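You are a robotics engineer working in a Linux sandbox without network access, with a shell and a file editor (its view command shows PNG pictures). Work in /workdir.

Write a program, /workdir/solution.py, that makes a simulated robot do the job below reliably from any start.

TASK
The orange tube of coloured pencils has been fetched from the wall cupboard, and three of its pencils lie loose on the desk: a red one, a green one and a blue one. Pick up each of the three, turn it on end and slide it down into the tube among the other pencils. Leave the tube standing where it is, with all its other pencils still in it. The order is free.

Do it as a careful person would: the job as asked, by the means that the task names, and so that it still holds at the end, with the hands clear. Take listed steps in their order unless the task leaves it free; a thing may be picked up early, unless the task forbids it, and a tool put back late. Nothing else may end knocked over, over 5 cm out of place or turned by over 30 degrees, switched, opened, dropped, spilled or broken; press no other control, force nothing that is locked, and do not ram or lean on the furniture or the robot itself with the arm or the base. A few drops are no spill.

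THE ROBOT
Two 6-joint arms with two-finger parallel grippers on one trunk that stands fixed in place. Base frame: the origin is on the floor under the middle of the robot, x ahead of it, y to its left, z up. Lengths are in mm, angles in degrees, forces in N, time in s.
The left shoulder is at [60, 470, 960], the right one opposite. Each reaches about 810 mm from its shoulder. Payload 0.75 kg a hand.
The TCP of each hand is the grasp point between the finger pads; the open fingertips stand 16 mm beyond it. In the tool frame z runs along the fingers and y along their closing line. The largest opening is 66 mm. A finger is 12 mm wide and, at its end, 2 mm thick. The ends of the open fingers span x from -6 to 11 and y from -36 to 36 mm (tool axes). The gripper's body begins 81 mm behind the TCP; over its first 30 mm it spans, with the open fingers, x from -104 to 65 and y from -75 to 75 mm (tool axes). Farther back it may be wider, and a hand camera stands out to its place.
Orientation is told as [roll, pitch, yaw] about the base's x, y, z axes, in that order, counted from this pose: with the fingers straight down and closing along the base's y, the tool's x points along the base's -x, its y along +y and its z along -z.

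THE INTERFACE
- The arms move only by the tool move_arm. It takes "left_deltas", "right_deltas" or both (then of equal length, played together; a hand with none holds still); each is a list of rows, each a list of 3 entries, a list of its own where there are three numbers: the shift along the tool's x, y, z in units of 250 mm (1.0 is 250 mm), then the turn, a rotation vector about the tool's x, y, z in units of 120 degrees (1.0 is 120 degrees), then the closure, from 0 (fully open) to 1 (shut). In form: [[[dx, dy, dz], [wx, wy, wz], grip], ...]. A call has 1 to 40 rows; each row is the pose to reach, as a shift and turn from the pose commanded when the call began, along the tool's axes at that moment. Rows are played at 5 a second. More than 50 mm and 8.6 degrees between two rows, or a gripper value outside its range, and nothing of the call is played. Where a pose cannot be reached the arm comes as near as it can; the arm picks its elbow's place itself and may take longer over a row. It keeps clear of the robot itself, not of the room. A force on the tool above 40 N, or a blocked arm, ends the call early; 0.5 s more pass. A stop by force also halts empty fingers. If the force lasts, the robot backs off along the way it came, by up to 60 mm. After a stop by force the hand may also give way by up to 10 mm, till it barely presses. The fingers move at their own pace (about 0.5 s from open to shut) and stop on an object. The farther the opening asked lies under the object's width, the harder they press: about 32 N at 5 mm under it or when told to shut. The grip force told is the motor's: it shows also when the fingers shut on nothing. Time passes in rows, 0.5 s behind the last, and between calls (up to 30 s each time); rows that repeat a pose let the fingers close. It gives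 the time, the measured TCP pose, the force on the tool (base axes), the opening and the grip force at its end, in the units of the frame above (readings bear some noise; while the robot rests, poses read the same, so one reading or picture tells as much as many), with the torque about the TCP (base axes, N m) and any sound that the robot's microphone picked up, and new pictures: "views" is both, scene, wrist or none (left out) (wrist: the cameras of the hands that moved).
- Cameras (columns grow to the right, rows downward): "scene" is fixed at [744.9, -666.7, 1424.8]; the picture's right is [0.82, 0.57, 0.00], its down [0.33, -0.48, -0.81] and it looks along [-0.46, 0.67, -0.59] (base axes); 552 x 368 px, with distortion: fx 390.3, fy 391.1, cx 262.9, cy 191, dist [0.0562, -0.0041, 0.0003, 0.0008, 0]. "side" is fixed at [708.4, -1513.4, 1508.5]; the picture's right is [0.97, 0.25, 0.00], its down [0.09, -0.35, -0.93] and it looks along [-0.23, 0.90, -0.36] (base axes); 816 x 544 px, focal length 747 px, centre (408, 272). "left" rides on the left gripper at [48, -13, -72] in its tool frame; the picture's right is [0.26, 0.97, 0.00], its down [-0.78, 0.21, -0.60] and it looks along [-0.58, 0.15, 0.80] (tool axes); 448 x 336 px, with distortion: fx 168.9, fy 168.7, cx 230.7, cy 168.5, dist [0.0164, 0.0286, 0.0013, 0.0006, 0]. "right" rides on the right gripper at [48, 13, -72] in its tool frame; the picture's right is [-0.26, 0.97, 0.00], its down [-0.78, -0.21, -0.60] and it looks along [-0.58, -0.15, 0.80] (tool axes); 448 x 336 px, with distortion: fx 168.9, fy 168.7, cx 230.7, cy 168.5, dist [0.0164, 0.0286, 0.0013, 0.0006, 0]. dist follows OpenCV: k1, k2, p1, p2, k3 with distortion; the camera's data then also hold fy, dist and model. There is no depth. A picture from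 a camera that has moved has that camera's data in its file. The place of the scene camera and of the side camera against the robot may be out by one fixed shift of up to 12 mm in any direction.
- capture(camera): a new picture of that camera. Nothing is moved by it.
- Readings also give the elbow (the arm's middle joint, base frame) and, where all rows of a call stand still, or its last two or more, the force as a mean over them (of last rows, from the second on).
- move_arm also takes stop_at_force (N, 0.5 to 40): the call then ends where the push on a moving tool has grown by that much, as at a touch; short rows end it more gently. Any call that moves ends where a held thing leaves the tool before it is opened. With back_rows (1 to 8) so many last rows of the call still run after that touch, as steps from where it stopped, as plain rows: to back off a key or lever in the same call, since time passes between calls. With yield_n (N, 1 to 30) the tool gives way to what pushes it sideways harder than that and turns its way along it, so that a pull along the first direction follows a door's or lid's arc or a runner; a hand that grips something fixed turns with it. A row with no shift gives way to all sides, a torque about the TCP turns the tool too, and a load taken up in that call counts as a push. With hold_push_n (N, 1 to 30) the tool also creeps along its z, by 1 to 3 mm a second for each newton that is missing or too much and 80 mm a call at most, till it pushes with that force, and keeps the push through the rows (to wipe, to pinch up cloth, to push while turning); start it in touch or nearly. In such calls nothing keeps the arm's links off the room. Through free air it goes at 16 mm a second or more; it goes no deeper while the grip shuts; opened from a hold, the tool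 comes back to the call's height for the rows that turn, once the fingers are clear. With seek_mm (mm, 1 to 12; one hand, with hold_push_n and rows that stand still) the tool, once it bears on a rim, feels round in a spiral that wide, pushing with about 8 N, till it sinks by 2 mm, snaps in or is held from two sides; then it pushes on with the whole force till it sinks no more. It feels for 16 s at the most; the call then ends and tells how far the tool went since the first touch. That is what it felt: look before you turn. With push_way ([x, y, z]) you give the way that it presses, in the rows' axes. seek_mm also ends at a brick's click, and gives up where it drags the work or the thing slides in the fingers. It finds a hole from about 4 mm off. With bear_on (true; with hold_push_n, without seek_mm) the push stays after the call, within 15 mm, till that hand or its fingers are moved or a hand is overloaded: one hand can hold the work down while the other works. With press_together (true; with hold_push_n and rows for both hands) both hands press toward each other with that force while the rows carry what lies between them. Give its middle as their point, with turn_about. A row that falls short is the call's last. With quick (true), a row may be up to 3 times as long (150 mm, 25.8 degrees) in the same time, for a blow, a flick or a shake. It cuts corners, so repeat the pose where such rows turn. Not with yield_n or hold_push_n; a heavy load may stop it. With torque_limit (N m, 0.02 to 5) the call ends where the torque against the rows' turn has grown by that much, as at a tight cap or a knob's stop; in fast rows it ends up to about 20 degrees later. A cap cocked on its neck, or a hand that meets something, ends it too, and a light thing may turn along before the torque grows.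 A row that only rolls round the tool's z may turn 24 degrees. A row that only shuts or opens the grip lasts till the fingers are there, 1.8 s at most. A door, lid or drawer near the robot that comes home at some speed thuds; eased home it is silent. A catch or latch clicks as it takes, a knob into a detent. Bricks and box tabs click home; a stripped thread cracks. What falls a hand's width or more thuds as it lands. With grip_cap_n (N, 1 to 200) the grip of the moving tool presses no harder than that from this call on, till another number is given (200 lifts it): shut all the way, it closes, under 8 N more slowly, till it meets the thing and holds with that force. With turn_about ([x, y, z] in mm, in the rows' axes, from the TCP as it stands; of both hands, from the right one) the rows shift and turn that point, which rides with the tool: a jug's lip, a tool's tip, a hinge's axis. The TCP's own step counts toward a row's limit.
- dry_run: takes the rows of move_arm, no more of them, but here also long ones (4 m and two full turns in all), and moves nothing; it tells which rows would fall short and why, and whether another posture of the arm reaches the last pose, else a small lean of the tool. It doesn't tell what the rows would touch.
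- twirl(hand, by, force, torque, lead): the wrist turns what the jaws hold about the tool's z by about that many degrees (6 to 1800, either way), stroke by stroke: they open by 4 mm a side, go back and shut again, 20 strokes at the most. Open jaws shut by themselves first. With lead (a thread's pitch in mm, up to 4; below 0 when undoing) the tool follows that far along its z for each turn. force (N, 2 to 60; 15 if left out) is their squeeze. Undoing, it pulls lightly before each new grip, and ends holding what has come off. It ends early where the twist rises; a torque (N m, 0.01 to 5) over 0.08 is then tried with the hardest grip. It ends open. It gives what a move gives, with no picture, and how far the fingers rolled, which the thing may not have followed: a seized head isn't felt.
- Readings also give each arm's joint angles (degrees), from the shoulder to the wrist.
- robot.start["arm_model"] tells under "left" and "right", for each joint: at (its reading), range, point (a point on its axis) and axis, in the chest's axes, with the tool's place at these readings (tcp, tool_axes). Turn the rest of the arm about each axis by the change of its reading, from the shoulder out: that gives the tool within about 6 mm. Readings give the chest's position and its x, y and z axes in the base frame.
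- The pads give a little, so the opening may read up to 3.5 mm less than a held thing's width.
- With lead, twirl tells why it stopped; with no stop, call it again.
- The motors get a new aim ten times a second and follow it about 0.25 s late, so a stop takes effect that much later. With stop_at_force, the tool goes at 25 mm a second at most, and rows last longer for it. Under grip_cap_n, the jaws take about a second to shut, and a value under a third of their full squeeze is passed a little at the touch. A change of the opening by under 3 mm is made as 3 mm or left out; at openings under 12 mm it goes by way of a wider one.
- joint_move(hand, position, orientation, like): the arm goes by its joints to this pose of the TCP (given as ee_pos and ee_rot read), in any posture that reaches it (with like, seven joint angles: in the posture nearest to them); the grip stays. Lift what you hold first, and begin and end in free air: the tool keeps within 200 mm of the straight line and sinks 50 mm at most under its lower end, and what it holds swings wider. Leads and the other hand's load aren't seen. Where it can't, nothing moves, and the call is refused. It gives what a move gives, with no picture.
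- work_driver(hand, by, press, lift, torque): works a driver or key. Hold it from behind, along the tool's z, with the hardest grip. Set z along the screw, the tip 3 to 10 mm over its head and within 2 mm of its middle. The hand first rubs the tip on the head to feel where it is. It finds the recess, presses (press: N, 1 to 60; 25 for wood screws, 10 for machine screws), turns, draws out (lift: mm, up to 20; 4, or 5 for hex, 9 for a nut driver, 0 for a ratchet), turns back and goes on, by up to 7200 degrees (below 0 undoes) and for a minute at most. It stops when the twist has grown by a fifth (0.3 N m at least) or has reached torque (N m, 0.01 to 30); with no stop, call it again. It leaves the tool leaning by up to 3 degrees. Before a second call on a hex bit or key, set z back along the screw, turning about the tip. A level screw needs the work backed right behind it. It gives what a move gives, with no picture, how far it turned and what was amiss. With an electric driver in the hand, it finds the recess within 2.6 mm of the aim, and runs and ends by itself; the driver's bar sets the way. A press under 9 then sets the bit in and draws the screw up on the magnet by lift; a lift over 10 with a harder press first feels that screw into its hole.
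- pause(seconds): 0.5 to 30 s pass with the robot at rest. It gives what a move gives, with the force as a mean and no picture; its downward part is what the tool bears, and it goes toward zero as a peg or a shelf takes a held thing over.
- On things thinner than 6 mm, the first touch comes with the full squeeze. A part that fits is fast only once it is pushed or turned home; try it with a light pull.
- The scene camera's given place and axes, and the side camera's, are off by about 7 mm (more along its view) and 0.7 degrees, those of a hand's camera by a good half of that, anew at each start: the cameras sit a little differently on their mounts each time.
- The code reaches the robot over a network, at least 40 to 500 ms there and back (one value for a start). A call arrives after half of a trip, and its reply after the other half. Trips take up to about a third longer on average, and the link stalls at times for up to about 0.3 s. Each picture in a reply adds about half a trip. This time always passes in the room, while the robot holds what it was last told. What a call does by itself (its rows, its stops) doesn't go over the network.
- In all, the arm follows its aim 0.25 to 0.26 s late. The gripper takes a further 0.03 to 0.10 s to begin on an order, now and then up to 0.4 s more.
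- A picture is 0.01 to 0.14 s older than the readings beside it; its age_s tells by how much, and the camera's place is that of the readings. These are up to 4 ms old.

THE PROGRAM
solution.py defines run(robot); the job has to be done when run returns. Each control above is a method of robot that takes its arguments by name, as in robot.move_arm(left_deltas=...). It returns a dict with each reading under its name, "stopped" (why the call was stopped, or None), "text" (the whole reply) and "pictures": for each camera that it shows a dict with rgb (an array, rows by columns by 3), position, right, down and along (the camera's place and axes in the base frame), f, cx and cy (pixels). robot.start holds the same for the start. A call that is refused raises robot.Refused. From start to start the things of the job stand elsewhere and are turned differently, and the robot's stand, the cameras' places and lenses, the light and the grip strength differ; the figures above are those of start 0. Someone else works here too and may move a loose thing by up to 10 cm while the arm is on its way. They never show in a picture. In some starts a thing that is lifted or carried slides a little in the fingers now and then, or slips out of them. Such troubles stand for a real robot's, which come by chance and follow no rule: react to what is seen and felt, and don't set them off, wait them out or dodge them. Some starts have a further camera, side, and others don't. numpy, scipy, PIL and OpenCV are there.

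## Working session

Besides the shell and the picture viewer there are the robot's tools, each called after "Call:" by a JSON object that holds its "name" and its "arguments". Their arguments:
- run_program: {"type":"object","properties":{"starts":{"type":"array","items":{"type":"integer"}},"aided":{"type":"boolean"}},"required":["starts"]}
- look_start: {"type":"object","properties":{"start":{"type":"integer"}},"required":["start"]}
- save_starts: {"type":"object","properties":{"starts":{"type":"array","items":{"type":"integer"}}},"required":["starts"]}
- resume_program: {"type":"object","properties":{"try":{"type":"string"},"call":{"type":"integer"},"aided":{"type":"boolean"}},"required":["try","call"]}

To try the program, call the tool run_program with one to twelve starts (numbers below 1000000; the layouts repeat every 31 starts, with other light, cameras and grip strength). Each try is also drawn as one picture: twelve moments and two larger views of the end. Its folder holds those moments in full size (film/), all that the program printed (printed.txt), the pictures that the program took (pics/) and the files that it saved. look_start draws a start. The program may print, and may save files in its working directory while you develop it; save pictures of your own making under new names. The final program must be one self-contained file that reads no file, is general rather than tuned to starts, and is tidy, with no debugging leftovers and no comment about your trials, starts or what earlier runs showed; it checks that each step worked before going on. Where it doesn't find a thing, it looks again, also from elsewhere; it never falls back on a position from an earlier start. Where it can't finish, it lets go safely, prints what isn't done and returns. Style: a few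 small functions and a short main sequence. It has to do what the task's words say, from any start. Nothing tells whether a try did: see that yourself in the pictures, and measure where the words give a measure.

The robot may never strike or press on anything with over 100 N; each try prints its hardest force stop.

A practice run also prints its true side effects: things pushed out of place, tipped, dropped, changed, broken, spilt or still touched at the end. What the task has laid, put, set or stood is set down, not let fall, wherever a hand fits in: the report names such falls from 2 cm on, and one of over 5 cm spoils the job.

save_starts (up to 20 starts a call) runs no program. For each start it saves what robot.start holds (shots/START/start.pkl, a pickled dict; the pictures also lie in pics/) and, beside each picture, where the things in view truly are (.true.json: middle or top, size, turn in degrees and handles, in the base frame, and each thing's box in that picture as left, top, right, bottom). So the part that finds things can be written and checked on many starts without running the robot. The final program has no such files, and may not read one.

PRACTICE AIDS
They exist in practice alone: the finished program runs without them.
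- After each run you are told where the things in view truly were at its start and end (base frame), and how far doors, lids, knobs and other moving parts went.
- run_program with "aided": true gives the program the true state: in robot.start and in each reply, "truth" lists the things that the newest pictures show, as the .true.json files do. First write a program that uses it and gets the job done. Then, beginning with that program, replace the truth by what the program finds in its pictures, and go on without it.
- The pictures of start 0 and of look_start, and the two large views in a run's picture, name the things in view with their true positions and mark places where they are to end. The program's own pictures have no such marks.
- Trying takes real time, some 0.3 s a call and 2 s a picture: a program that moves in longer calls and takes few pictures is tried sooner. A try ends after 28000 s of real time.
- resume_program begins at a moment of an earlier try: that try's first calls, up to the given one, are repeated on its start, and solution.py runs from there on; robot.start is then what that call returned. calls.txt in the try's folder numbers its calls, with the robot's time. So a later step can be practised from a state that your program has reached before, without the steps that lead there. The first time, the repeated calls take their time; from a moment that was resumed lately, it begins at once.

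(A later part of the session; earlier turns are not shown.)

```bash
cd /workdir && ls && cat mk.sh && cat dev/a_geom.py dev/b_see.py
```

```text
__pycache__
base_exp.py
dev
lay.py
lib.py
mk.sh
mont.py
pic.py
pics
runs
shots
solution.py
start0
summ.py
t1.py
t2.py
t3.py
tr.sh
v
#!/bin/bash
# mk.sh [truth|log|final]
cd /workdir/dev; f="a_geom.py b_see.py c_arm.py d_plan.py e_steps.py"
case $1 in truth) f="$f shim_truth.py shim_log.py";; log) f="$f shim_log.py";; esac
cat $f > ../solution.py; python -m py_compile ../solution.py; wc -l ../solution.py
"""Slides the red, green and blue pencils from the desk into the orange tube.

One hand takes a pencil near its end and turns it upright over the tube; the camera of the
other hand watches from two sides and guides it in. Lengths are in mm, angles in degrees,
poses are 4 x 4 matrices in the base frame.
"""
from collections import namedtuple

import cv2
import numpy as np
from numpy.linalg import inv, norm
from scipy import ndimage
from scipy.spatial.distance import cdist
from scipy.spatial.transform import Rotation

DESK = 750.0                                # height of the desk top
LYING = DESK + 3.5                          # height of a lying pencil's axis
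RIM, TUBE_RADIUS = DESK + 166.0, 29.0
LENGTH, CONE = 175.0, 18.0                  # a pencil and its sharpened part
AREA = (230.0, 700.0), (-560.0, 560.0)      # the part of the room that is searched, x and y
STAND_FRONT, STAND_TOP = 195.0, 850.0       # the robot's own stand
COLOURS = "red", "green", "blue"
TOO_RISKY = 8.0
rng = np.random.default_rng(0)

Grasp = namedtuple("Grasp", "cost arm colour by_point lean direct")


class Room:
    """What has been seen of the desk."""
    tube = None     # x and y of the tube
    pencils = {}    # the pose of each lying pencil by colour, x toward its point
    bare = clear = None     # see map_desk


class Setback(Exception):
    """A step did not work; the job goes on from a fresh look at the desk."""


# ---------------------------------------------------------------- geometry

def shift(x, y, z):
    way = np.stack(np.broadcast_arrays(x, y, z), -1)
    pose = np.tile(np.eye(4), way.shape[:-1] + (1, 1))
    pose[..., :3, 3] = way
    return pose


def turn(axis, degrees):
    i, j = {"x": (1, 2), "y": (2, 0), "z": (0, 1)}[axis]
    angle = np.radians(degrees)
    pose = np.tile(np.eye(4), np.shape(angle) + (1, 1))
    pose[..., i, i] = pose[..., j, j] = np.cos(angle)
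    pose[..., j, i], pose[..., i, j] = np.sin(angle), -np.sin(angle)
    return pose


def pointing(x, y, z, heading, pitch=0.0):
    """A frame whose z points down at pitch 0, and level along the heading at pitch 90."""
    return shift(x, y, z) @ turn("z", heading) @ turn("x", 180) @ turn("y", pitch)


def place(poses, points):
    return np.asarray(points) @ poses[..., :3, :3].swapaxes(-1, -2) + poses[..., None, :3, 3]


def combinations(*choices):
    return [values.ravel() for values in np.meshgrid(*choices, indexing="ij")]


def unit(vector):
    return vector / norm(vector)


def angle(y, x):
    return np.degrees(np.arctan2(y, x))


def rotation_vector(poses):
    return Rotation.from_matrix(poses[..., :3, :3]).as_rotvec(degrees=True)


# ---------------------------------------------------------------- seeing

FINGERS = np.array([[(0, 112), (182, 110), (186, 142), (88, 336), (0, 336)],   # in the left picture
                    [(276, 136), (448, 220), (448, 336), (316, 336), (274, 165)]])
CELL = 5.0


class Picture:
    """A picture that is read at points of the room. It holds logarithms of red, green and blue,
    whose differences hardly depend on the light. What is hidden reads as NaN."""

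    def __init__(self, robot, camera):
        self.data = data = robot.capture(camera=camera)["pictures"][camera]
        self.position = np.array(data["position"], float)
        self.axes = Rotation.from_matrix([data["right"], data["down"], data["along"]]).as_matrix()
        self.tones = np.log(cv2.GaussianBlur(np.float32(data["rgb"]), (0, 0), 0.6) + 6)
        if camera != "scene":
            for finger in FINGERS:
                self.hide(finger if camera == "left" else [448, 0] + finger * [-1, 1])

    def hide(self, pixels):
        hidden = np.zeros(self.tones.shape[:2], np.uint8)
        cv2.fillConvexPoly(hidden, cv2.convexHull(np.int32(np.clip(pixels, -9999, 9999))), 1)
        self.tones[hidden > 0] = np.nan

    def hide_tube(self, tube):
        """Pencils are printed on the tube."""
        heading, z = combinations(np.radians(np.arange(0, 360, 30)), np.linspace(DESK, RIM, 6))
        points = np.c_[tube + (TUBE_RADIUS + 8) * np.c_[np.cos(heading), np.sin(heading)], z]
        points = points[(points - self.position) @ self.axes[2] > 20]
        if len(points):
            self.hide(self.pixels(points))

    def pixels(self, points):
        x, y, depth = np.moveaxis((points - self.position) @ self.axes.T, -1, 0)
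        x, y = x / np.maximum(depth, 1), y / np.maximum(depth, 1)
        k1, k2 = self.data.get("dist", (0, 0))[:2]
        stretch = self.data["f"] * np.polyval([k2, k1, 1], np.minimum(x * x + y * y, 3))
        return np.stack([self.data["cx"] + x * stretch, self.data["cy"] + y * stretch], -1)

    def read(self, points):
        """The tones at a table of points."""
        return cv2.remap(self.tones, np.float32(self.pixels(points)), None, cv2.INTER_LINEAR,
                         borderValue=(np.nan,) * 3)


def tint(tones, colour):
    """How much the tones show of a colour."""
    r, g, b = np.moveaxis(tones, -1, 0)
    if colour == "orange":
        return np.minimum(g - b, 2.5 * (r - g))
    if colour == "red":
        return np.maximum(r - g - 0.6 * np.abs(g - b), 0.2)
    return np.maximum(g - np.maximum(r, b) if colour == "green" else b - np.maximum(r, g), -0.05)


def ramp(values, low, high):
    return np.clip((values - low) / (high - low), 0, 1)


def table(xs, ys, z=0.0):
    return np.stack(np.broadcast_arrays(np.asarray(xs, float)[:, None], ys, z), -1)


def map_desk(pictures):
    """Maps of how far each place lies inside the bare desk, and inside the space that is clear for
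    a hand, which takes in the gap between the robot and the desk."""
    points = table(np.arange(*AREA[0], CELL), np.arange(*AREA[1], CELL), DESK)
    wood = np.any([tint(picture.read(points), "orange") > 0.3 for picture in pictures], 0)
    wood = ndimage.grey_opening(ndimage.median_filter(np.uint8(wood), 9), 9) > 0
    clear = np.logical_or.accumulate(wood[::-1])[::-1]
    return [CELL * (ndimage.distance_transform_edt(inside) - ndimage.distance_transform_edt(~inside))
            for inside in (wood, clear)]


def read_map(desk_map, points):
    cells = (points[..., :2] - [AREA[0][0], AREA[1][0]]) / CELL
    return ndimage.map_coordinates(desk_map, np.moveaxis(cells, -1, 0), order=1, mode="nearest")


def facing(picture, x, y, z):
    """An upright frame whose x points toward the camera."""
    return shift(x, y, z) @ turn("z", angle(picture.position[1] - y, picture.position[0] - x))


def tube_likeness(picture, frames):
    """How well the tube fits with its mouth at each frame: a dark collar over orange, and edges."""
    def tones(radius, headings, depths):
        heading, depth = combinations(np.radians(headings), depths)
        return picture.read(place(frames, np.c_[radius * np.cos(heading), radius * np.sin(heading), -depth]))

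    def orange(*where):
        return ramp(tint(tones(*where), "orange"), 0.7, 1.1)

    front, sides, depths = np.linspace(-64, 64, 7), [-86, 86], np.linspace(3, 155, 14)
    clues = [orange(TUBE_RADIUS, front, [13, 74]), 0.5 * orange(TUBE_RADIUS, front, [30, 52]),
             -orange(TUBE_RADIUS + 5, sides, [15, 35, 55, 75]),
             ramp((tones(TUBE_RADIUS, front, [12]) - tones(TUBE_RADIUS, front, [4]))[..., 0], 0, 0.9),
             1.5 * ramp(norm(tones(TUBE_RADIUS - 2, sides, depths)
                             - tones(TUBE_RADIUS + 2, sides, depths), axis=-1), 0, 0.7)]
    unlikely = ((frames[:, 2, 3] - RIM) / 80) ** 2 + (frames[:, 2, 1] / 0.3) ** 2
    return sum(np.nan_to_num(clue).mean(-1) for clue in clues) - unlikely


def find_tube(picture):
    """The frame of the tube's mouth as this picture has it (z along the tube), or None."""
    frames = facing(picture, *combinations(np.arange(*AREA[0], CELL), np.arange(*AREA[1], CELL), RIM))
    band = tint(picture.read(place(frames, [(25, -15, -74), (25, 15, -74), (29, 0, -13)])), "orange")
    frames = frames[np.argsort(np.nansum(band, 1))[-2000:]]
    likeness = tube_likeness(picture, frames)
    for spread in 1.0, 0.7, 0.5, 0.3, 0.15:
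        frames = np.repeat(frames[np.argsort(likeness)[-12:]], 30, 0)
        depth, y, z, roll = spread * rng.normal(0, [0.04, 2, 2, 2.5], (len(frames), 4)).T
        ray = frames[:, :3, 3] - picture.position
        frames = shift(*depth * ray.T) @ frames @ shift(0, y, z) @ turn("x", roll)
        likeness = tube_likeness(picture, frames)
    picture.likeness = likeness.max()
    return frames[likeness.argmax()] if likeness.max() > 1.7 else None


def trace_pencil(picture, colour, frame):
    """Follows a stripe of paint along the frame's x. Gives how much is painted, the frame set on
    the stripe, and for each end its x and how like a sharpened point it looks (NaN if hidden)."""
    along, across = np.arange(-220.0, 221), np.arange(-15.0, 16)
    for _ in range(3):
        tones = picture.read(place(frame, table(along, across)))
        paint = tint(tones, colour)
        ridge = np.maximum(paint[:, 9:-9] - np.fmax(paint[:, :-18], paint[:, 18:]), 0)
        total = np.cumsum(np.nan_to_num(ramp(ridge[:, 3:-3].max(1), 0.04, 0.24) - 0.5, nan=-0.1))
        last = np.argmax(total - np.minimum.accumulate(total))
        first = np.argmin(total[:last + 1])
        if last - first < 30 or first < 14 or last > len(along) - 15:
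            return 0.0, frame, []
        weight = np.nan_to_num(ridge[first:last]) ** 2 + 1e-9
        slope, offset = np.polyfit(along[first:last], weight @ across[9:-9] / weight.sum(1), 1,
                                   w=ramp(weight.max(1), 0, 0.05))
        frame = frame @ shift(0, offset, 0) @ turn("z", angle(slope, 1))
    ends = []
    for index, way in (first, -1), (last, 1):
        past = tones[index + way * np.arange(3, 11), :, 1:]
        paler = past[:, 13:18] - past[:, [7, 8, 22, 23]].max(1, keepdims=True)
        ends.append((along[index], paler.min(2).max(1).mean()))
    return 2 * (total[last] - total[first]) - 3 * max(last - first - 200, 0), frame, ends


def find_stripes(picture, colour, plane, xs, ys):
    """Traces the likeliest stripes of a colour in a part of a plane."""
    points = table(np.arange(*xs, 2), np.arange(*ys, 2))
    paint = np.nan_to_num(tint(picture.read(place(plane, points)), colour), nan=tint(np.zeros(3), colour))
    thin = cv2.morphologyEx(paint, cv2.MORPH_TOPHAT, np.ones((9, 9), np.uint8)) > 0.12
    lines = cv2.HoughLinesP(np.uint8(thin), 1, np.pi / 120, 18, minLineLength=20, maxLineGap=3)
    ends = [] if lines is None else [(points[b, a], points[d, c]) for a, b, c, d in lines[:, 0]]
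    ends.sort(key=lambda pair: -norm(pair[1] - pair[0]))
    stripes = [trace_pencil(picture, colour, plane @ shift(*(a + b) / 2) @ turn("z", angle(*(b - a)[1::-1])))
               for a, b in ends[:16]]
    return [stripe for stripe in stripes if stripe[0] > 55]


def find_pencil(pictures, colour, near=None):
    """The pose of a lying pencil, x toward its point, or None. The end that is nearer to the
    camera tells its place."""
    found = []
    for picture in pictures:
        for length, frame, ends in find_stripes(picture, colour, shift(0, 0, LYING), *AREA):
            (back, front), sharp = np.transpose(ends)
            sharper = np.diff(np.nan_to_num(np.clip(sharp, -0.1, 0.4), nan=0.1))[0]
            distance = norm(place(frame, table([back, front], [0.0])[:, 0]) - picture.position, axis=1)
            painted = LENGTH - CONE
            middle = [back + painted / 2, front - painted / 2][np.argmin(distance + 1000 * np.isnan(sharp))]
            pose = frame @ pointing(middle, 0, 0, 0 if sharper > 0 else 180) @ shift(CONE / 2, 0, 0)
            score = min(length, painted) + 100 * abs(sharper)
            if near is not None:
                score -= 0.5 * norm(pose[:3, 3] - near[:3, 3])
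            found.append((score, pose, length, sharp, picture))
    score, pose, *picture.info = max(found, key=lambda entry: entry[0], default=(0, None))
    picture.score = score
    return pose if score > (110 if near is None else 70) else None


def sight_held(picture, colour):
    """Where the tube stands and, counted from its mouth: the camera, the way from it to the point
    of a pencil held over the tube, and the way in which that pencil seems to rise."""
    mouth = find_tube(picture)
    if mouth is None:
        raise Setback("the tube is not where it was")
    plane = mouth @ turn("y", -90)
    stripes = [stripe for stripe in find_stripes(picture, colour, plane, (0, 220), (-130, 130))
               if abs(stripe[1][2, 0]) > 0.7]
    if not stripes:
        raise Setback(f"the {colour} pencil is not seen over the tube")
    _, frame, ends = max(stripes, key=lambda stripe: stripe[0] - abs((inv(plane) @ stripe[1])[1, 3]) / 2)
    level = shift(*-mouth[:3, 3]) @ facing(picture, *mouth[:3, 3]) @ inv(mouth)
    low, high = sorted(place(level @ frame, [(x, 0, 0) for x, _ in ends]), key=lambda end: end[2])
    camera, rise = place(level, [picture.position])[0], unit(high - low)
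    return mouth[:2, 3], camera, unit(low - CONE * rise - camera), rise


def measure_held(pictures, colour):
    """From two side views: the tube's place, and the held pencil's point, counted from the middle
    of the tube's mouth, and its upward direction."""
    tubes, cameras, rays, rises = map(np.array, zip(*(sight_held(p, colour) for p in pictures)))
    across = np.eye(3) - rays[:, :, None] * rays[:, None]
    point = np.linalg.solve(across.sum(0), np.einsum("nij,nj->i", across, cameras))
    up = np.cross(*np.cross(rays, rises))
    return tubes.mean(0), point, unit(up * up[2])
```

```bash
cd /workdir && cat dev/c_arm.py dev/d_plan.py
```

```text
# ---------------------------------------------------------------- arms

UPPER_ARM, FOREARM, HAND = 305.85, 300.0, 199.7
JOINT_LOW = np.array([-165, -85, 28, -165, 20, -168])   # short of the stops and singular poses
JOINT_HIGH = np.array([165, 75, 160, 165, 118, 168])
HAND_BALLS = np.array(                                  # x, y, z and radius in the tool frame
    [(2, y, 4, 10) for y in (-22, 22)] + [(-6, y, -40, 22) for y in (-32, 32)]
    + [(x, y, -88, 13) for x in (-30, 16) for y in (-65, -22, 22, 65)]
    + [(-60, 0, -108, 26), (-105, 0, -108, 26), (48, 0, -81, 24), (0, 0, -135, 36),
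       (0, 0, -200, 42)], float)
PINCH = shift(0, 0, -12)                                # the TCP, seen from a held pencil's axis


class Arm:
    def __init__(self, robot, side):
        self.robot, self.side = robot, side
        self.sign = 1 if side == "left" else -1
        self.shoulder = np.add(robot.start["chest position"], [60, 470 * self.sign, 0])
        self.reading = robot.start
        self.aim = self.pose()              # the pose last commanded
        self.closure = 0.0
        self.grasp = None
        self.other = None

    def pose(self):
        roll, pitch, yaw = self.reading[self.side + "_ee_rot"]
        return (shift(*self.reading[self.side + "_ee_pos"])
                @ turn("z", yaw) @ turn("y", pitch) @ turn("x", roll) @ turn("y", 180))

    def holds_pencil(self):
        return self.closure == 1 and 2.5 < self.reading[self.side + "_width"] < 10

    def links(self, joints):
        """The poses of the forearm, at the elbow, and of the tool."""
        q = np.moveaxis(joints, -1, 0)
        elbow = (shift(*self.shoulder) @ turn("z", q[0]) @ turn("y", q[1])
                 @ shift(0, 0, UPPER_ARM) @ turn("y", q[2]))
        return elbow, (elbow @ shift(0, 0, FOREARM) @ turn("z", q[3]) @ turn("y", q[4])
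                       @ turn("z", q[5]) @ shift(0, 0, HAND))

    def joints(self, poses):
        """The joint angles for tool poses, with the elbow up."""
        x, y, z = np.moveaxis(place(poses, [[0, 0, -HAND]])[..., 0, :] - self.shoulder, -1, 0)
        cos = (x * x + y * y + z * z - UPPER_ARM ** 2 - FOREARM ** 2) / (2 * UPPER_ARM * FOREARM)
        sin = np.sqrt(np.maximum(1 - cos * cos, 0))
        heading, bend = angle(y, x), angle(sin, cos)
        lean = angle(np.hypot(x, y), z) - angle(FOREARM * sin, UPPER_ARM + FOREARM * cos)
        m = turn("y", -lean - bend) @ turn("z", -heading) @ poses
        return np.stack([heading, lean, bend, angle(m[..., 1, 2], m[..., 0, 2]),
                         angle(np.hypot(m[..., 0, 2], m[..., 1, 2]), m[..., 2, 2]),
                         angle(m[..., 2, 1], -m[..., 2, 0])], -1)

    def balls(self, joints):
        """Middles and radii of balls that cover the forearm, the hand and a pencil in it."""
        elbow, tool = self.links(joints)
        parts = [(elbow, np.array([(0, 0, z, 40) for z in (0, 80, 160, 230)])), (tool, HAND_BALLS)]
        if self.grasp:
            pencil = tool @ inv(hold(self.grasp.by_point, self.grasp.lean))
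            parts.append((pencil, np.array([(x, 0, 0, 12) for x in (-80, -40, 0, 40, 80)])))
        return (np.concatenate([place(pose, b[:, :3]) for pose, b in parts], -2),
                np.concatenate([b[:, 3] for _, b in parts]))

    def play(self, poses, **guard):
        """Moves through the poses; tells whether the tool got to the last."""
        for first in range(0, len(poses), 40):
            part = np.array(poses[first:first + 40])
            rows = [[(step[:3, 3] / 250).tolist(), (rotation_vector(step) / 120).tolist(),
                     self.closure] for step in inv(self.aim) @ part]
            self.reading = self.robot.move_arm(**{self.side + "_deltas": rows}, **guard)
            if self.reading["stopped"] or "out of reach" in self.reading["text"]:
                self.aim = self.pose()
                return False
            self.aim = part[-1]
        return True

    def move(self, poses):
        if not self.play(poses):
            raise Setback(f"the {self.side} arm was stopped on its way")

    def line(self, *corners, step=30.0):
        """Poses along straight lines from the commanded pose through the corners."""
        poses = [self.aim]
        for corner in corners:
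            start = poses[-1]
            way, twist = (inv(start) @ corner)[:3, 3], rotation_vector(inv(start) @ corner)
            count = int(max(norm(way) / step, norm(twist) / 7)) + 1
            share = np.arange(1, count + 1)[:, None] / count
            steps = shift(*(share * way).T)
            steps[:, :3, :3] = Rotation.from_rotvec(share * twist, degrees=True).as_matrix()
            poses.extend(start @ steps)
        return poses[1:]

    def slide(self, *corners):
        self.move(self.line(*corners))

    def aim_for(self, pose):
        """The command that brings the tool to the pose, if it goes on trailing as it does."""
        return pose @ inv(self.pose()) @ self.aim

    def feel_down(self, depth, force):
        """Lowers the tool till it touches something; gives how far it sank."""
        height = self.pose()[2, 3]
        self.play(self.line(shift(0, 0, -depth) @ self.aim, step=4.5), stop_at_force=force)
        return height - self.pose()[2, 3]

    def open_to(self, width):
        self.closure = 1 - width / 66
        self.play([self.aim] * 2)

    def look(self):
        return Picture(self.robot, self.side)


# ---------------------------------------------------------------- planning

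RELEASE = RIM + 30.0        # height of the pinch at which the fingers just clear the other pencils
LIFT = 200.0


def hang(by_point):
    """How much of a pencil lies beyond the fingers."""
    return LENGTH - np.where(by_point, 28.0, 20.0)


def hold(by_point, lean):
    """The tool in the frame of a pencil (x toward its point), leaning out over the held end."""
    return (turn("z", np.where(by_point, 0, 180)) @ shift(hang(by_point) - LENGTH / 2, 0, 0)
            @ turn("y", -np.asarray(lean)) @ PINCH)


def beyond(*distances):
    return norm(np.maximum(distances, 0), axis=0)


def risk(arm, joints, room, floor=-np.inf, mind_tube=True, other_poses=None):
    """Grows as a posture nears the tube, the other arm, the stand or the given floor, and as it
    hangs low over anything but bare desk. Infinite beyond the joints' range."""
    middles, radii = arm.balls(joints)
    x, z = middles[..., 0], middles[..., 2]
    gap = np.minimum(z - floor, beyond(x - STAND_FRONT, z - STAND_TOP))
    if mind_tube and room.tube is not None:
        beside = norm(middles[..., :2] - room.tube, axis=-1) - TUBE_RADIUS
        gap = np.minimum(gap, beyond(beside, z - RIM - 25))
    for pose in [arm.other.aim] if other_poses is None else other_poses:
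        others, other_radii = arm.other.balls(arm.other.joints(pose))
        apart = (cdist(middles.reshape(-1, 3), others) - other_radii).min(1)
        gap = np.minimum(gap, apart.reshape(z.shape) - 20)
    doubt = np.maximum(x + radii - 580, 0) / 40
    if room.clear is not None:
        doubt += (np.clip((radii + 70 - read_map(room.clear, middles)) / 70, 0, 1.4) ** 2
                  * np.clip((DESK + 200 - z + radii) / 70, 0, 2.2))
    total = np.exp((40 - (gap - radii).min(-1)) / 10) + doubt.max(-1)
    return np.where(((joints >= JOINT_LOW) & (joints <= JOINT_HIGH)).all(-1), total, np.inf)


def strain(joints):
    """Grows as the elbow or the wrist straightens, which leaves little room for corrections."""
    return (np.maximum(55 - joints[..., 2], 0) + np.maximum(32 - joints[..., 4], 0)) ** 2 / 500


def travel(arm, goal, room):
    """Moves by the joints to a pose, on the safest short curve, high over the desk."""
    start, end = arm.joints(arm.aim), arm.joints(goal)

    def curves(bulges, count):
        t = np.linspace(0, 1, count)[:, None]
        return start + t * (end - start) + np.sin(np.pi * t * [1, 2]) @ bulges

    bulge = np.zeros((2, 6))
    for spread in 1.0, 0.5, 0.25:
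        size = np.linspace(0, spread, 60)[:, None, None] * np.outer([1, 0.4], [20, 20, 20, 40, 25, 40])
        bulges = bulge + size * rng.normal(size=size.shape)
        paths = curves(bulges, 20)
        risks = np.minimum(risk(arm, paths[:, 1:-1], room, RIM), 1000)
        best = np.argmin(risks.mean(1) + norm(np.diff(paths, axis=1), axis=-1).sum(1) / 60)
        bulge = bulges[best]
    if risks[best].max() > max(2 * TOO_RISKY, 2 * risks[best, 0]):
        raise Setback(f"no clear way for the {arm.side} arm")
    path = curves(bulge, 500)
    poses = arm.links(path)[1]
    steps = inv(poses[:-1]) @ poses[1:]
    rows = np.cumsum(np.max([norm(steps[:, :3, 3], axis=1) / 42, norm(rotation_vector(steps), axis=1) / 7.5,
                             np.abs(np.diff(path, axis=0)).max(1) / 14], 0))
    marks = np.linspace(0, rows[-1], int(rows[-1]) + 2)[1:]
    arm.move(poses[1:][np.searchsorted(rows, marks)])


def desk_cost(arm, poses, room):
    """The risk of going down to these tool poses on the desk and up again."""
    joints = arm.joints(shift(0, 0, np.array([0, LIFT]))[:, None] @ poses)
    return (risk(arm, joints, room, other_poses=[]) + strain(joints)).max(0)


def poses_over_tube(arm, by_point, lean, room):
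    """Tool poses that hold the pencil upright over the tube, from high to low, for each heading,
    and what each heading costs. A hand that keeps to its own side leaves room for the other."""
    headings = np.arange(0, 360, 6)
    heights = np.linspace(RIM + hang(by_point) + 100, RELEASE, 3)[:, None]
    poses = pointing(*room.tube, heights, headings, 90 - lean) @ PINCH
    joints = arm.joints(poses)
    away = headings - angle(*(arm.other.shoulder[:2] - room.tube)[::-1])
    costs = (risk(arm, joints, room, mind_tube=False, other_poses=[]) + strain(joints)).max(0)
    return poses.swapaxes(0, 1), costs + 0.5 * (1 - np.cos(np.radians(away)))


def choose_grasp(arms, room):
    """The safest way to take one of the lying pencils. Held by its point it ends point up, like
    the others. An arm that cannot reach the tube lays the pencil down for the other one."""
    grasps = []
    for arm in arms:
        for by_point, lean in zip(*combinations([True, False], [0, 10, 20, 30, 38])):
            at_tube = poses_over_tube(arm, by_point, lean, room)[1].min()
            direct = at_tube < 5
            extra = (at_tube + 2 * (not by_point) if direct else 5 + by_point) + ((lean - 12) / 40) ** 2
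            for colour, pencil in room.pencils.items():
                at_desk = desk_cost(arm, [pencil @ hold(by_point, lean)], room)[0]
                if at_desk < TOO_RISKY:
                    grasps.append(Grasp(at_desk + extra + 0.1 * rng.random(), arm, colour,
                                        by_point, lean, direct))
    if not grasps:
        raise Setback("no pencil is in sight and within reach")
    return min(grasps, key=lambda grasp: grasp.cost)


def choose_viewpoints(arm, holder_poses, room):
    """Two tool poses that show the tube's mouth from different sides, clear of the fingers."""
    heading, dip, distance, roll = combinations(np.arange(0, 360, 8), [20, 32], [210, 270], [-90, 90])
    poses = (pointing(*room.tube, RIM + 45, heading, 90 - dip) @ shift(0, 0, -distance)
             @ turn("z", roll) @ turn("y", 10) @ shift(-48, 13 * arm.sign, 72))
    joints = arm.joints(poses)
    costs = risk(arm, joints, room, RIM - 10, other_poses=holder_poses) + dip / 60 + distance / 200
    crossing = np.sin(np.radians(heading[:, None] - heading)) ** 2
    pairs = (costs[:, None] + costs + cdist(joints, joints) / 150 + 1 / (crossing + 0.01)
             + cdist(joints, [arm.joints(arm.aim)]) / 300)
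    if pairs.min() > 3 * TOO_RISKY:
        raise Setback("no view of the tube from the side")
    return list(poses[list(np.unravel_index(pairs.argmin(), pairs.shape))])


def choose_spot(arm, room):
    """A tool pose that lays the held pencil on bare desk, if possible in the other arm's reach."""
    x, y, heading = combinations(np.arange(300, 560, 20), np.arange(-400, 401, 25), np.arange(0, 360, 30))
    spots = pointing(x, y, LYING, heading)
    axis = np.linspace([-LENGTH / 2, 0, 0], [LENGTH / 2, 0, 0], 7)
    points = place(spots, axis)
    taken = np.vstack([room.tube] + [place(pencil, axis)[:, :2] for pencil in room.pencils.values()])
    space = np.minimum(read_map(room.bare, points), norm(points[..., None, :2] - taken, axis=-1).min(-1) - 25).min(1)
    spots, space = spots[space > 20], space[space > 20]
    poses = spots @ hold(arm.grasp.by_point, arm.grasp.lean)
    costs = desk_cost(arm, poses, room)
    if not np.any(costs < TOO_RISKY):
        raise Setback("no free place on the desk")
    for_other = np.min([2 * desk_cost(arm.other, spots @ hold(by_point, lean), room) + (not by_point)
                        for by_point in (True, False) for lean in (0, 20)], 0)
    swing = norm(arm.joints(poses) - arm.joints(arm.aim), axis=1) / 300
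    return poses[np.argmin(costs + np.minimum(for_other, 8) + swing + np.maximum(60 - space, 0) / 20)]
```

```bash
cd /workdir && cat dev/e_steps.py dev/shim_truth.py dev/shim_log.py dev/fake.py dev/sub.py tr.sh pic.py
```

```text
# ---------------------------------------------------------------- steps

LOOKOUTS = [(300, 300, 1160, 27, 12), (330, 170, 1130, -10, 12), (420, 330, 1100, 10, -5)]


def survey(arms, room, wanted):
    """Finds the tube and the wanted pencils, from further places while any is missing."""
    free = [arm for arm in arms if not arm.grasp]
    pictures = []
    for x, y, z, roll, pitch in LOOKOUTS:
        for arm in free:
            travel(arm, shift(x, y * arm.sign, z) @ turn("x", -roll * arm.sign)
                   @ turn("y", 180 - pitch) @ turn("z", 15 * arm.sign), room)
        pictures += [Picture(arms[0].robot, "scene")] + [arm.look() for arm in free]
        tube = find_tube(pictures)
        if tube is None:
            continue
        room.tube = tube
        room.bare, room.clear = map_desk(pictures)
        found = {colour: find_pencil(pictures, colour, room) for colour in wanted}
        room.pencils = {colour: pose for colour, pose in found.items() if pose is not None}
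        if len(room.pencils) == len(wanted):
            return
    if tube is None:
        raise Setback("the tube is not to be seen")


def sight(grasp, room):
    """Looks for the pencil under the hand; gives the tool pose that takes it."""
    pencil = find_pencil([grasp.arm.look()], grasp.colour, room, room.pencils[grasp.colour])
    if pencil is None:
        raise Setback(f"the {grasp.colour} pencil is not where it was")
    room.pencils[grasp.colour] = pencil
    pose = pencil @ hold(grasp.by_point, grasp.lean)
    if risk(grasp.arm, grasp.arm.joints(pose), room) > TOO_RISKY:
        raise Setback(f"the {grasp.colour} pencil cannot be taken as planned")
    return pose


def touch_desk(arm, pose):
    """Lowers the tool from just above the pose until the fingertips meet the desk."""
    for _ in range(3):
        arm.feel_down(arm.pose()[2, 3] - pose[2, 3] + 20, 6)
        if arm.pose()[2, 3] < pose[2, 3] + 15:
            return
    raise Setback("something is in the way above the desk")


def pick_up(grasp, room):
    arm = grasp.arm
    pose = room.pencils[grasp.colour] @ hold(grasp.by_point, 0)
    outward = shift(*pose[:3, 3]) @ turn("z", arm.joints(pose)[0])
    travel(arm, outward @ turn("y", -8) @ shift(0, 0, LIFT + 30) @ inv(outward) @ pose, room)
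    pose = sight(grasp, room)
    arm.slide(shift(0, 0, LIFT - 30) @ pose, shift(0, 0, 35) @ pose)
    for _ in range(3):
        before, pose = pose, sight(grasp, room)
        if norm(pose[:3, 3] - before[:3, 3]) < 20:
            break
        arm.slide(shift(0, 0, 70) @ before, shift(0, 0, 70) @ pose, shift(0, 0, 35) @ pose)
    arm.closure = 0.5
    arm.slide(arm.aim_for(shift(0, 0, 20) @ pose))
    touch_desk(arm, pose)
    arm.open_to(0)
    if not arm.holds_pencil():
        raise Setback(f"the fingers missed the {grasp.colour} pencil")
    arm.grasp = grasp
    arm.slide(shift(0, 0, LIFT) @ pose)


def lay_down(arm, room):
    pose = choose_spot(arm, room)
    travel(arm, shift(0, 0, LIFT) @ pose, room)
    arm.slide(shift(0, 0, 30) @ pose)
    touch_desk(arm, pose)
    arm.open_to(25)
    arm.grasp = None
    arm.slide(shift(0, 0, LIFT) @ pose)


def line_up(arm, viewpoints, spot, room):
    """Sets the pencil upright over a spot of the tube's mouth; gives its end's height over the rim."""
    for _ in range(5):
        pictures = [arm.other.look()]
        viewpoints.reverse()
        travel(arm.other, viewpoints[0], room)
        end, up = measure_held(pictures + [arm.other.look()], arm, room)
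        miss = np.append(spot, 32) - end
        if norm(miss[:2]) < 5 and abs(miss[2]) < 15 and norm(up[:2]) < 0.06:
            return end[2]
        pose = arm.pose()
        pivot = shift(*(pose @ inv(PINCH))[:3, 3] - up * hang(arm.grasp.by_point))
        upright = pivot @ turn("x", angle(up[1], up[2])) @ turn("y", -angle(up[0], up[2])) @ inv(pivot)
        goal = arm.aim_for(shift(*miss) @ upright @ pose)
        arm.slide(shift(0, 0, 40) @ goal, goal)
    raise Setback("the pencil does not settle over the tube")


def insert(arm, room):
    grasp = arm.grasp
    poses, costs = poses_over_tube(arm, grasp.by_point, grasp.lean, room)
    poses = poses[np.argmin(costs + norm(arm.joints(poses[:, 0]) - arm.joints(arm.aim), axis=1) / 400)]
    viewpoints = choose_viewpoints(arm.other, poses, room)
    travel(arm, poses[0], room)
    arm.slide(shift(0, 0, -45) @ poses[0])
    travel(arm.other, viewpoints[0], room)
    for attempt in range(5):
        spot = 7 * min(attempt, 1) * turn("z", 137 * attempt)[:2, 0]
        height = line_up(arm, viewpoints, spot, room)
        depth = RIM + height + hang(grasp.by_point) - RELEASE
        over = arm.aim
        sunk = arm.feel_down(depth, 5)
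        if not arm.holds_pencil():
            raise Setback(f"the {grasp.colour} pencil slipped out")
        if sunk > depth - 15:
            break
        arm.other.look()
        arm.slide(shift(0, 0, 40) @ over, over)
    else:
        raise Setback(f"the {grasp.colour} pencil does not go in")
    arm.other.look()
    arm.open_to(20)
    arm.grasp = None
    arm.slide(shift(0, 0, 130) @ arm.aim)
    arm.other.look()


def run(robot):
    arms = Arm(robot, "left"), Arm(robot, "right")
    arms[0].other, arms[1].other = arms[::-1]
    room, loose = Room(), list(COLOURS)
    for _ in range(9):
        try:
            for arm in arms:
                if not arm.holds_pencil():
                    arm.grasp, arm.closure = None, 0.0
                if arm.aim[2, 3] < DESK + LIFT:
                    arm.slide(shift(0, 0, DESK + LIFT + 15 - arm.aim[2, 3]) @ arm.aim)
            grasp = arms[0].grasp or arms[1].grasp
            survey(arms, room, [c for c in loose if not grasp or c != grasp.colour])
            if not loose:
                break
            if not grasp:
                grasp = choose_grasp(arms, room)
                pick_up(grasp, room)
            if grasp.direct:
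                insert(grasp.arm, room)
                loose.remove(grasp.colour)
            else:
                lay_down(grasp.arm, room)
        except Setback as setback:
            print(setback)
    print("not done:", loose)

NAMES={'red':'bright red coloured pencil','green':'grass green coloured pencil','blue':'royal blue coloured pencil','tube':'pencil tube'}
TRUE={}
def find_tube(pictures):
    return np.array(TRUE['tube']['centre'][:2],float)
def find_pencil(pictures,colour,room,near=None):
    t=TRUE.get(colour)
    if not t or t['tilt']<70 or abs(t['centre'][2]-753)>10: return None
    prev=room.pencils.get(colour); prev=np.array([0,-1.]) if prev is None else prev[:2,0]
    yaw=t['yaw'] if turn('z',t['yaw'])[:2,0]@prev>0 else t['yaw']+180
    return pointing(*t['centre'][:2],LYING,yaw)
def measure_held(pictures,arm,room):
    t=TRUE[arm.grasp.colour]
    return np.r_[np.subtract(t['centre'],TRUE['tube']['centre'])[:2],t['foot_top_z'][0]-RIM],np.array([0,0,1.])

import pickle, time, traceback
np.set_printoptions(precision=1,suppress=True,linewidth=200)
NAMES={'red':'bright red coloured pencil','green':'grass green coloured pencil','blue':'royal blue coloured pencil','tube':'pencil tube'}
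TRUE=globals().get('TRUE',{}); LOG=[]; NOTES=[]; TEXT=[]
def note(*a): TEXT.append(' '.join(str(x) for x in a))
def _truth(o):
    for t in o.get('truth',[]):
        for k,n in NAMES.items():
            if t['name']==n: TRUE[k]=t
class Spy:
    def __init__(s,r): s.r=r; s.start=r.start; s.Refused=r.Refused; LOG.append(('start',{},r.start)); _truth(r.start)
    def __getattr__(s,n):
        def f(**k):
            o=getattr(s.r,n)(**k); LOG.append((n,k,o)); _truth(o)
            if n=='move_arm':
                h='left' if 'left_deltas' in k else 'right'
                note(len(LOG)-1,'t',o['time_s'],h[0],len(k[h+'_deltas']),'rows',k.get('stop_at_force',''),o[h+'_ee_pos'],o[h+'_ee_rot'],'F',o[h+'_ft_force'],'w',o[h+'_width'],(o['stopped'] or '')[:90],'REACH' if 'out of reach' in o['text'] else '')
            else: note(len(LOG)-1,n,k)
            return o
        return f
def _brief(v):
    if isinstance(v,np.ndarray) and v.shape==(4,4): return f'<{v[:3,3]} hd {angle(v[1,0],v[0,0]):.0f}>'
    if isinstance(v,Grasp): return f'G({v.cost:.1f} {v.arm.side} {v.colour} pt={v.by_point} lean={v.lean} direct={v.direct})'
    if isinstance(v,(tuple,list)): return '('+' '.join(_brief(x) for x in v)+')'
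    if isinstance(v,np.ndarray) and v.size>12: return 'arr'
    if isinstance(v,np.ndarray): return np.array2string(v,precision=3 if abs(v).max()<=1.01 else 1)
    return str(v)
def _wrap(name):
    f=globals()[name]
    def g(*a,**k):
        t=time.process_time()
        try: v=f(*a,**k)
        except Setback as e: note('   ',name,'SETBACK',e); raise
        key=a[1] if name=='find_pencil' else a[1].grasp.colour if name=='measure_held' else 'tube' if name=='find_tube' else None
        tr=TRUE.get(key)
        extra=(a[1].pose(),a[1].grasp.colour,a[1].grasp.by_point,a[1].grasp.lean,a[2].tube) if name=='measure_held' else (a[1],a[2].tube,a[3] if len(a)>3 else None) if name=='find_pencil' else None
        if key: NOTES.append((name,[p.index for p in a[0]],extra,v,{k:dict(x) for k,x in TRUE.items()}))
        note('   ',name,key or '',_brief(v),f'cpu {time.process_time()-t:.2f}',*(['TRUE',tr['centre'],tr['yaw'],tr['tilt'],tr['foot_top_z']] if tr else []))
        return v
    globals()[name]=g
for _n in ('find_tube','find_pencil','measure_held','choose_grasp','choose_spot','choose_viewpoints','survey','pick_up','insert','lay_down','line_up'):
    if _n in globals(): _wrap(_n)
_init=Picture.__init__
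def _pinit(s,*a,**k): _init(s,*a,**k); s.index=len(LOG)-1
Picture.__init__=_pinit
_play=Arm.play
def _pl(s,poses,**k):
    ok=_play(s,poses,**k); d=inv(poses[-1])@s.pose()
    TEXT[-1]+=f' err {s.pose()[:3,3]-poses[-1][:3,3]} {norm(rotation_vector(d)):.1f}deg q {s.joints(s.pose()).round().astype(int)}'+(' FLIP' if s.reading[s.side+'_joint angles'][5]<0 else '')
    return ok
Arm.play=_pl
_run=run
def run(robot):
    try: _run(Spy(robot))
    except Exception: note(traceback.format_exc()); raise
    finally:
        pickle.dump(LOG,open('log.pkl','wb')); pickle.dump(NOTES,open('notes.pkl','wb')); open('trace.txt','w').write('\n'.join(TEXT)+'\n')
"""kinematic dry run of the planner with true places"""
import sys,os,importlib.util,time; sys.path.insert(0,'/workdir')
import numpy as np
from lib import load,N
from scipy.spatial.transform import Rotation as Rot
src=''.join(open(f'/workdir/dev/{f}.py').read() for f in 'a_geom b_see c_arm d_plan e_steps shim_truth shim_log'.split())
def trial(s,verbose=False,change=None):
    M={}; exec(src,M)
    st,T=load(s)
    class F:
        Refused=Exception
        def __init__(f):
            f.start=st; f.state=dict(st); f.t=0; f.held={}
            f.pose={h:M['Arm'](f,h).pose() for h in ('left','right')}
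            f.pen={c:M['pointing'](*T[N[c]]['centre'][:2],753.5,-90) for c in N}
            f.tube=dict(T['pencil tube']); f.npic=0
            if change: change(f,M)
        def truth(f):
            o=[f.tube]
            for c,P in f.pen.items():
                o.append(dict(name=N[c],centre=list(P[:3,3].round()),yaw=M['angle'](P[1,0],P[0,0]).round(),tilt=np.degrees(np.arccos(min(1,abs(P[2,0])))).round(),foot_top_z=[(P[2,3]-87.5*abs(P[2,0])).round()]))
            return o
        def capture(f,camera):
            f.npic+=1
            return dict(pictures={camera:st['pictures']['scene']},truth=f.truth())
        def move_arm(f,**k):
            h='left' if 'left_deltas' in k else 'right'; rows=k[h+'_deltas']; P0=f.pose[h]; last=P0
            assert 1<=len(rows)<=40
            for d,w,g in rows:
                X=np.eye(4); X[:3,3]=np.array(d)*250; X[:3,:3]=Rot.from_rotvec(np.array(w)*120,degrees=True).as_matrix(); P=P0@X
                dd=np.linalg.inv(last)@P; assert np.linalg.norm(dd[:3,3])<50 and np.linalg.norm(M['rotation_vector'](dd))<8.6,(dd,); last=P
            f.pose[h]=P; f.t+=len(rows)/5+.6
            if h in f.held: f.pen[f.held[h][0]]=P@f.held[h][1]
            if g==1 and h not in f.held:
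                c=min(f.pen,key=lambda c:np.linalg.norm(f.pen[c][:3,3]-P[:3,3]+P[:3,0]*60)); 
                f.held[h]=(c,np.linalg.inv(M['shift'](0,0,20)@P)@f.pen[c])
            if g<1 and h in f.held:
                c=f.held.pop(h)[0]
                if f.pen[c][2,3]<760: f.pen[c][2,3]=753.5
            f.state.update({h+'_ee_pos':list(P[:3,3].round(1)),h+'_ee_rot':list(Rot.from_matrix(P[:3,:3]@np.diag([-1,1,-1.])).as_euler('xyz',degrees=True).round(2)),h+'_width':6 if h in f.held else 66*(1-g),'stopped':None,'text':'','time_s':round(f.t,1),'truth':[]})
            return dict(f.state)
    f=F(); os.chdir('/tmp'); t=time.time()
    fp=M['find_pencil']
    def bare(p):
        from scipy import ndimage
        P=M['desk_points'](5.,750)-np.subtract(T[N['red']]['centre'],[435,215,0]); w=(P[...,0]>335)&(P[...,0]<595)&(P[...,1]>-445)
        return [5*(ndimage.distance_transform_edt(w)-ndimage.distance_transform_edt(~w)) for w in (w,np.logical_or.accumulate(w[::-1])[::-1])]
    M['map_desk']=bare
    M['find_pencil']=lambda p,c,room,near=None: f.pen[c] if fp(p,c,room,near) is not None else None
    try: M['run'](f)
    finally: os.chdir('/workdir')
    print(s,'sim',round(f.t),'pics',f.npic,'cpu',round(time.time()-t,1),*[l.split('G(')[1].split(')')[0].replace(' direct=True','').replace('pt=True ','')+' |' for l in M['TEXT'] if 'choose_grasp' in l and 'G(' in l])
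    if verbose: print('\n'.join(l.replace('np.float64','') for l in M['TEXT']))
    return M
if __name__=='__main__':
    for s in sys.argv[1:]:
        if s!='v': trial(int(s),'v' in sys.argv)
def sub(f,a,b):
    f='/workdir/dev/'+f+'.py'; s=open(f).read(); assert s.count(a)==1,(s.count(a),a); open(f,'w').write(s.replace(a,b))
#!/bin/bash
grep -v -e capture -e find_tube -e survey -e 'pick_up  None' -e 'choose_view' runs/$1/trace.txt | sed 's/stopped in row/STOP/;s/ ([a-z]* hand): the force on the tool changed by as much as was asked.*err/ err/;s/ cpu [0-9.]*//;s/, /,/g;s/  */ /g;s/ rows//' | cut -c1-${2:-200}
import sys,pickle,cv2,numpy as np
from mont import mont
def pics(run,idx):
    L=pickle.load(open(f'runs/{run}/log.pkl','rb')); out=[]
    for i in idx:
        for c,p in L[i][2]['pictures'].items():
            im=p['rgb'][...,::-1].copy(); cv2.putText(im,f'{run} {i} {c}',(3,12),0,0.4,(0,255,255),1); out.append(im[:336,:448] if c!='scene' else cv2.resize(im,(448,299)))
    return out
if __name__=='__main__':
    ims=[]
    for a in sys.argv[3:]:
        r,i=a.split(':'); ims+=pics(r,[int(x) for x in i.split(',')])
    mont(ims,'v/a.png',int(sys.argv[1]),float(sys.argv[2]))
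```

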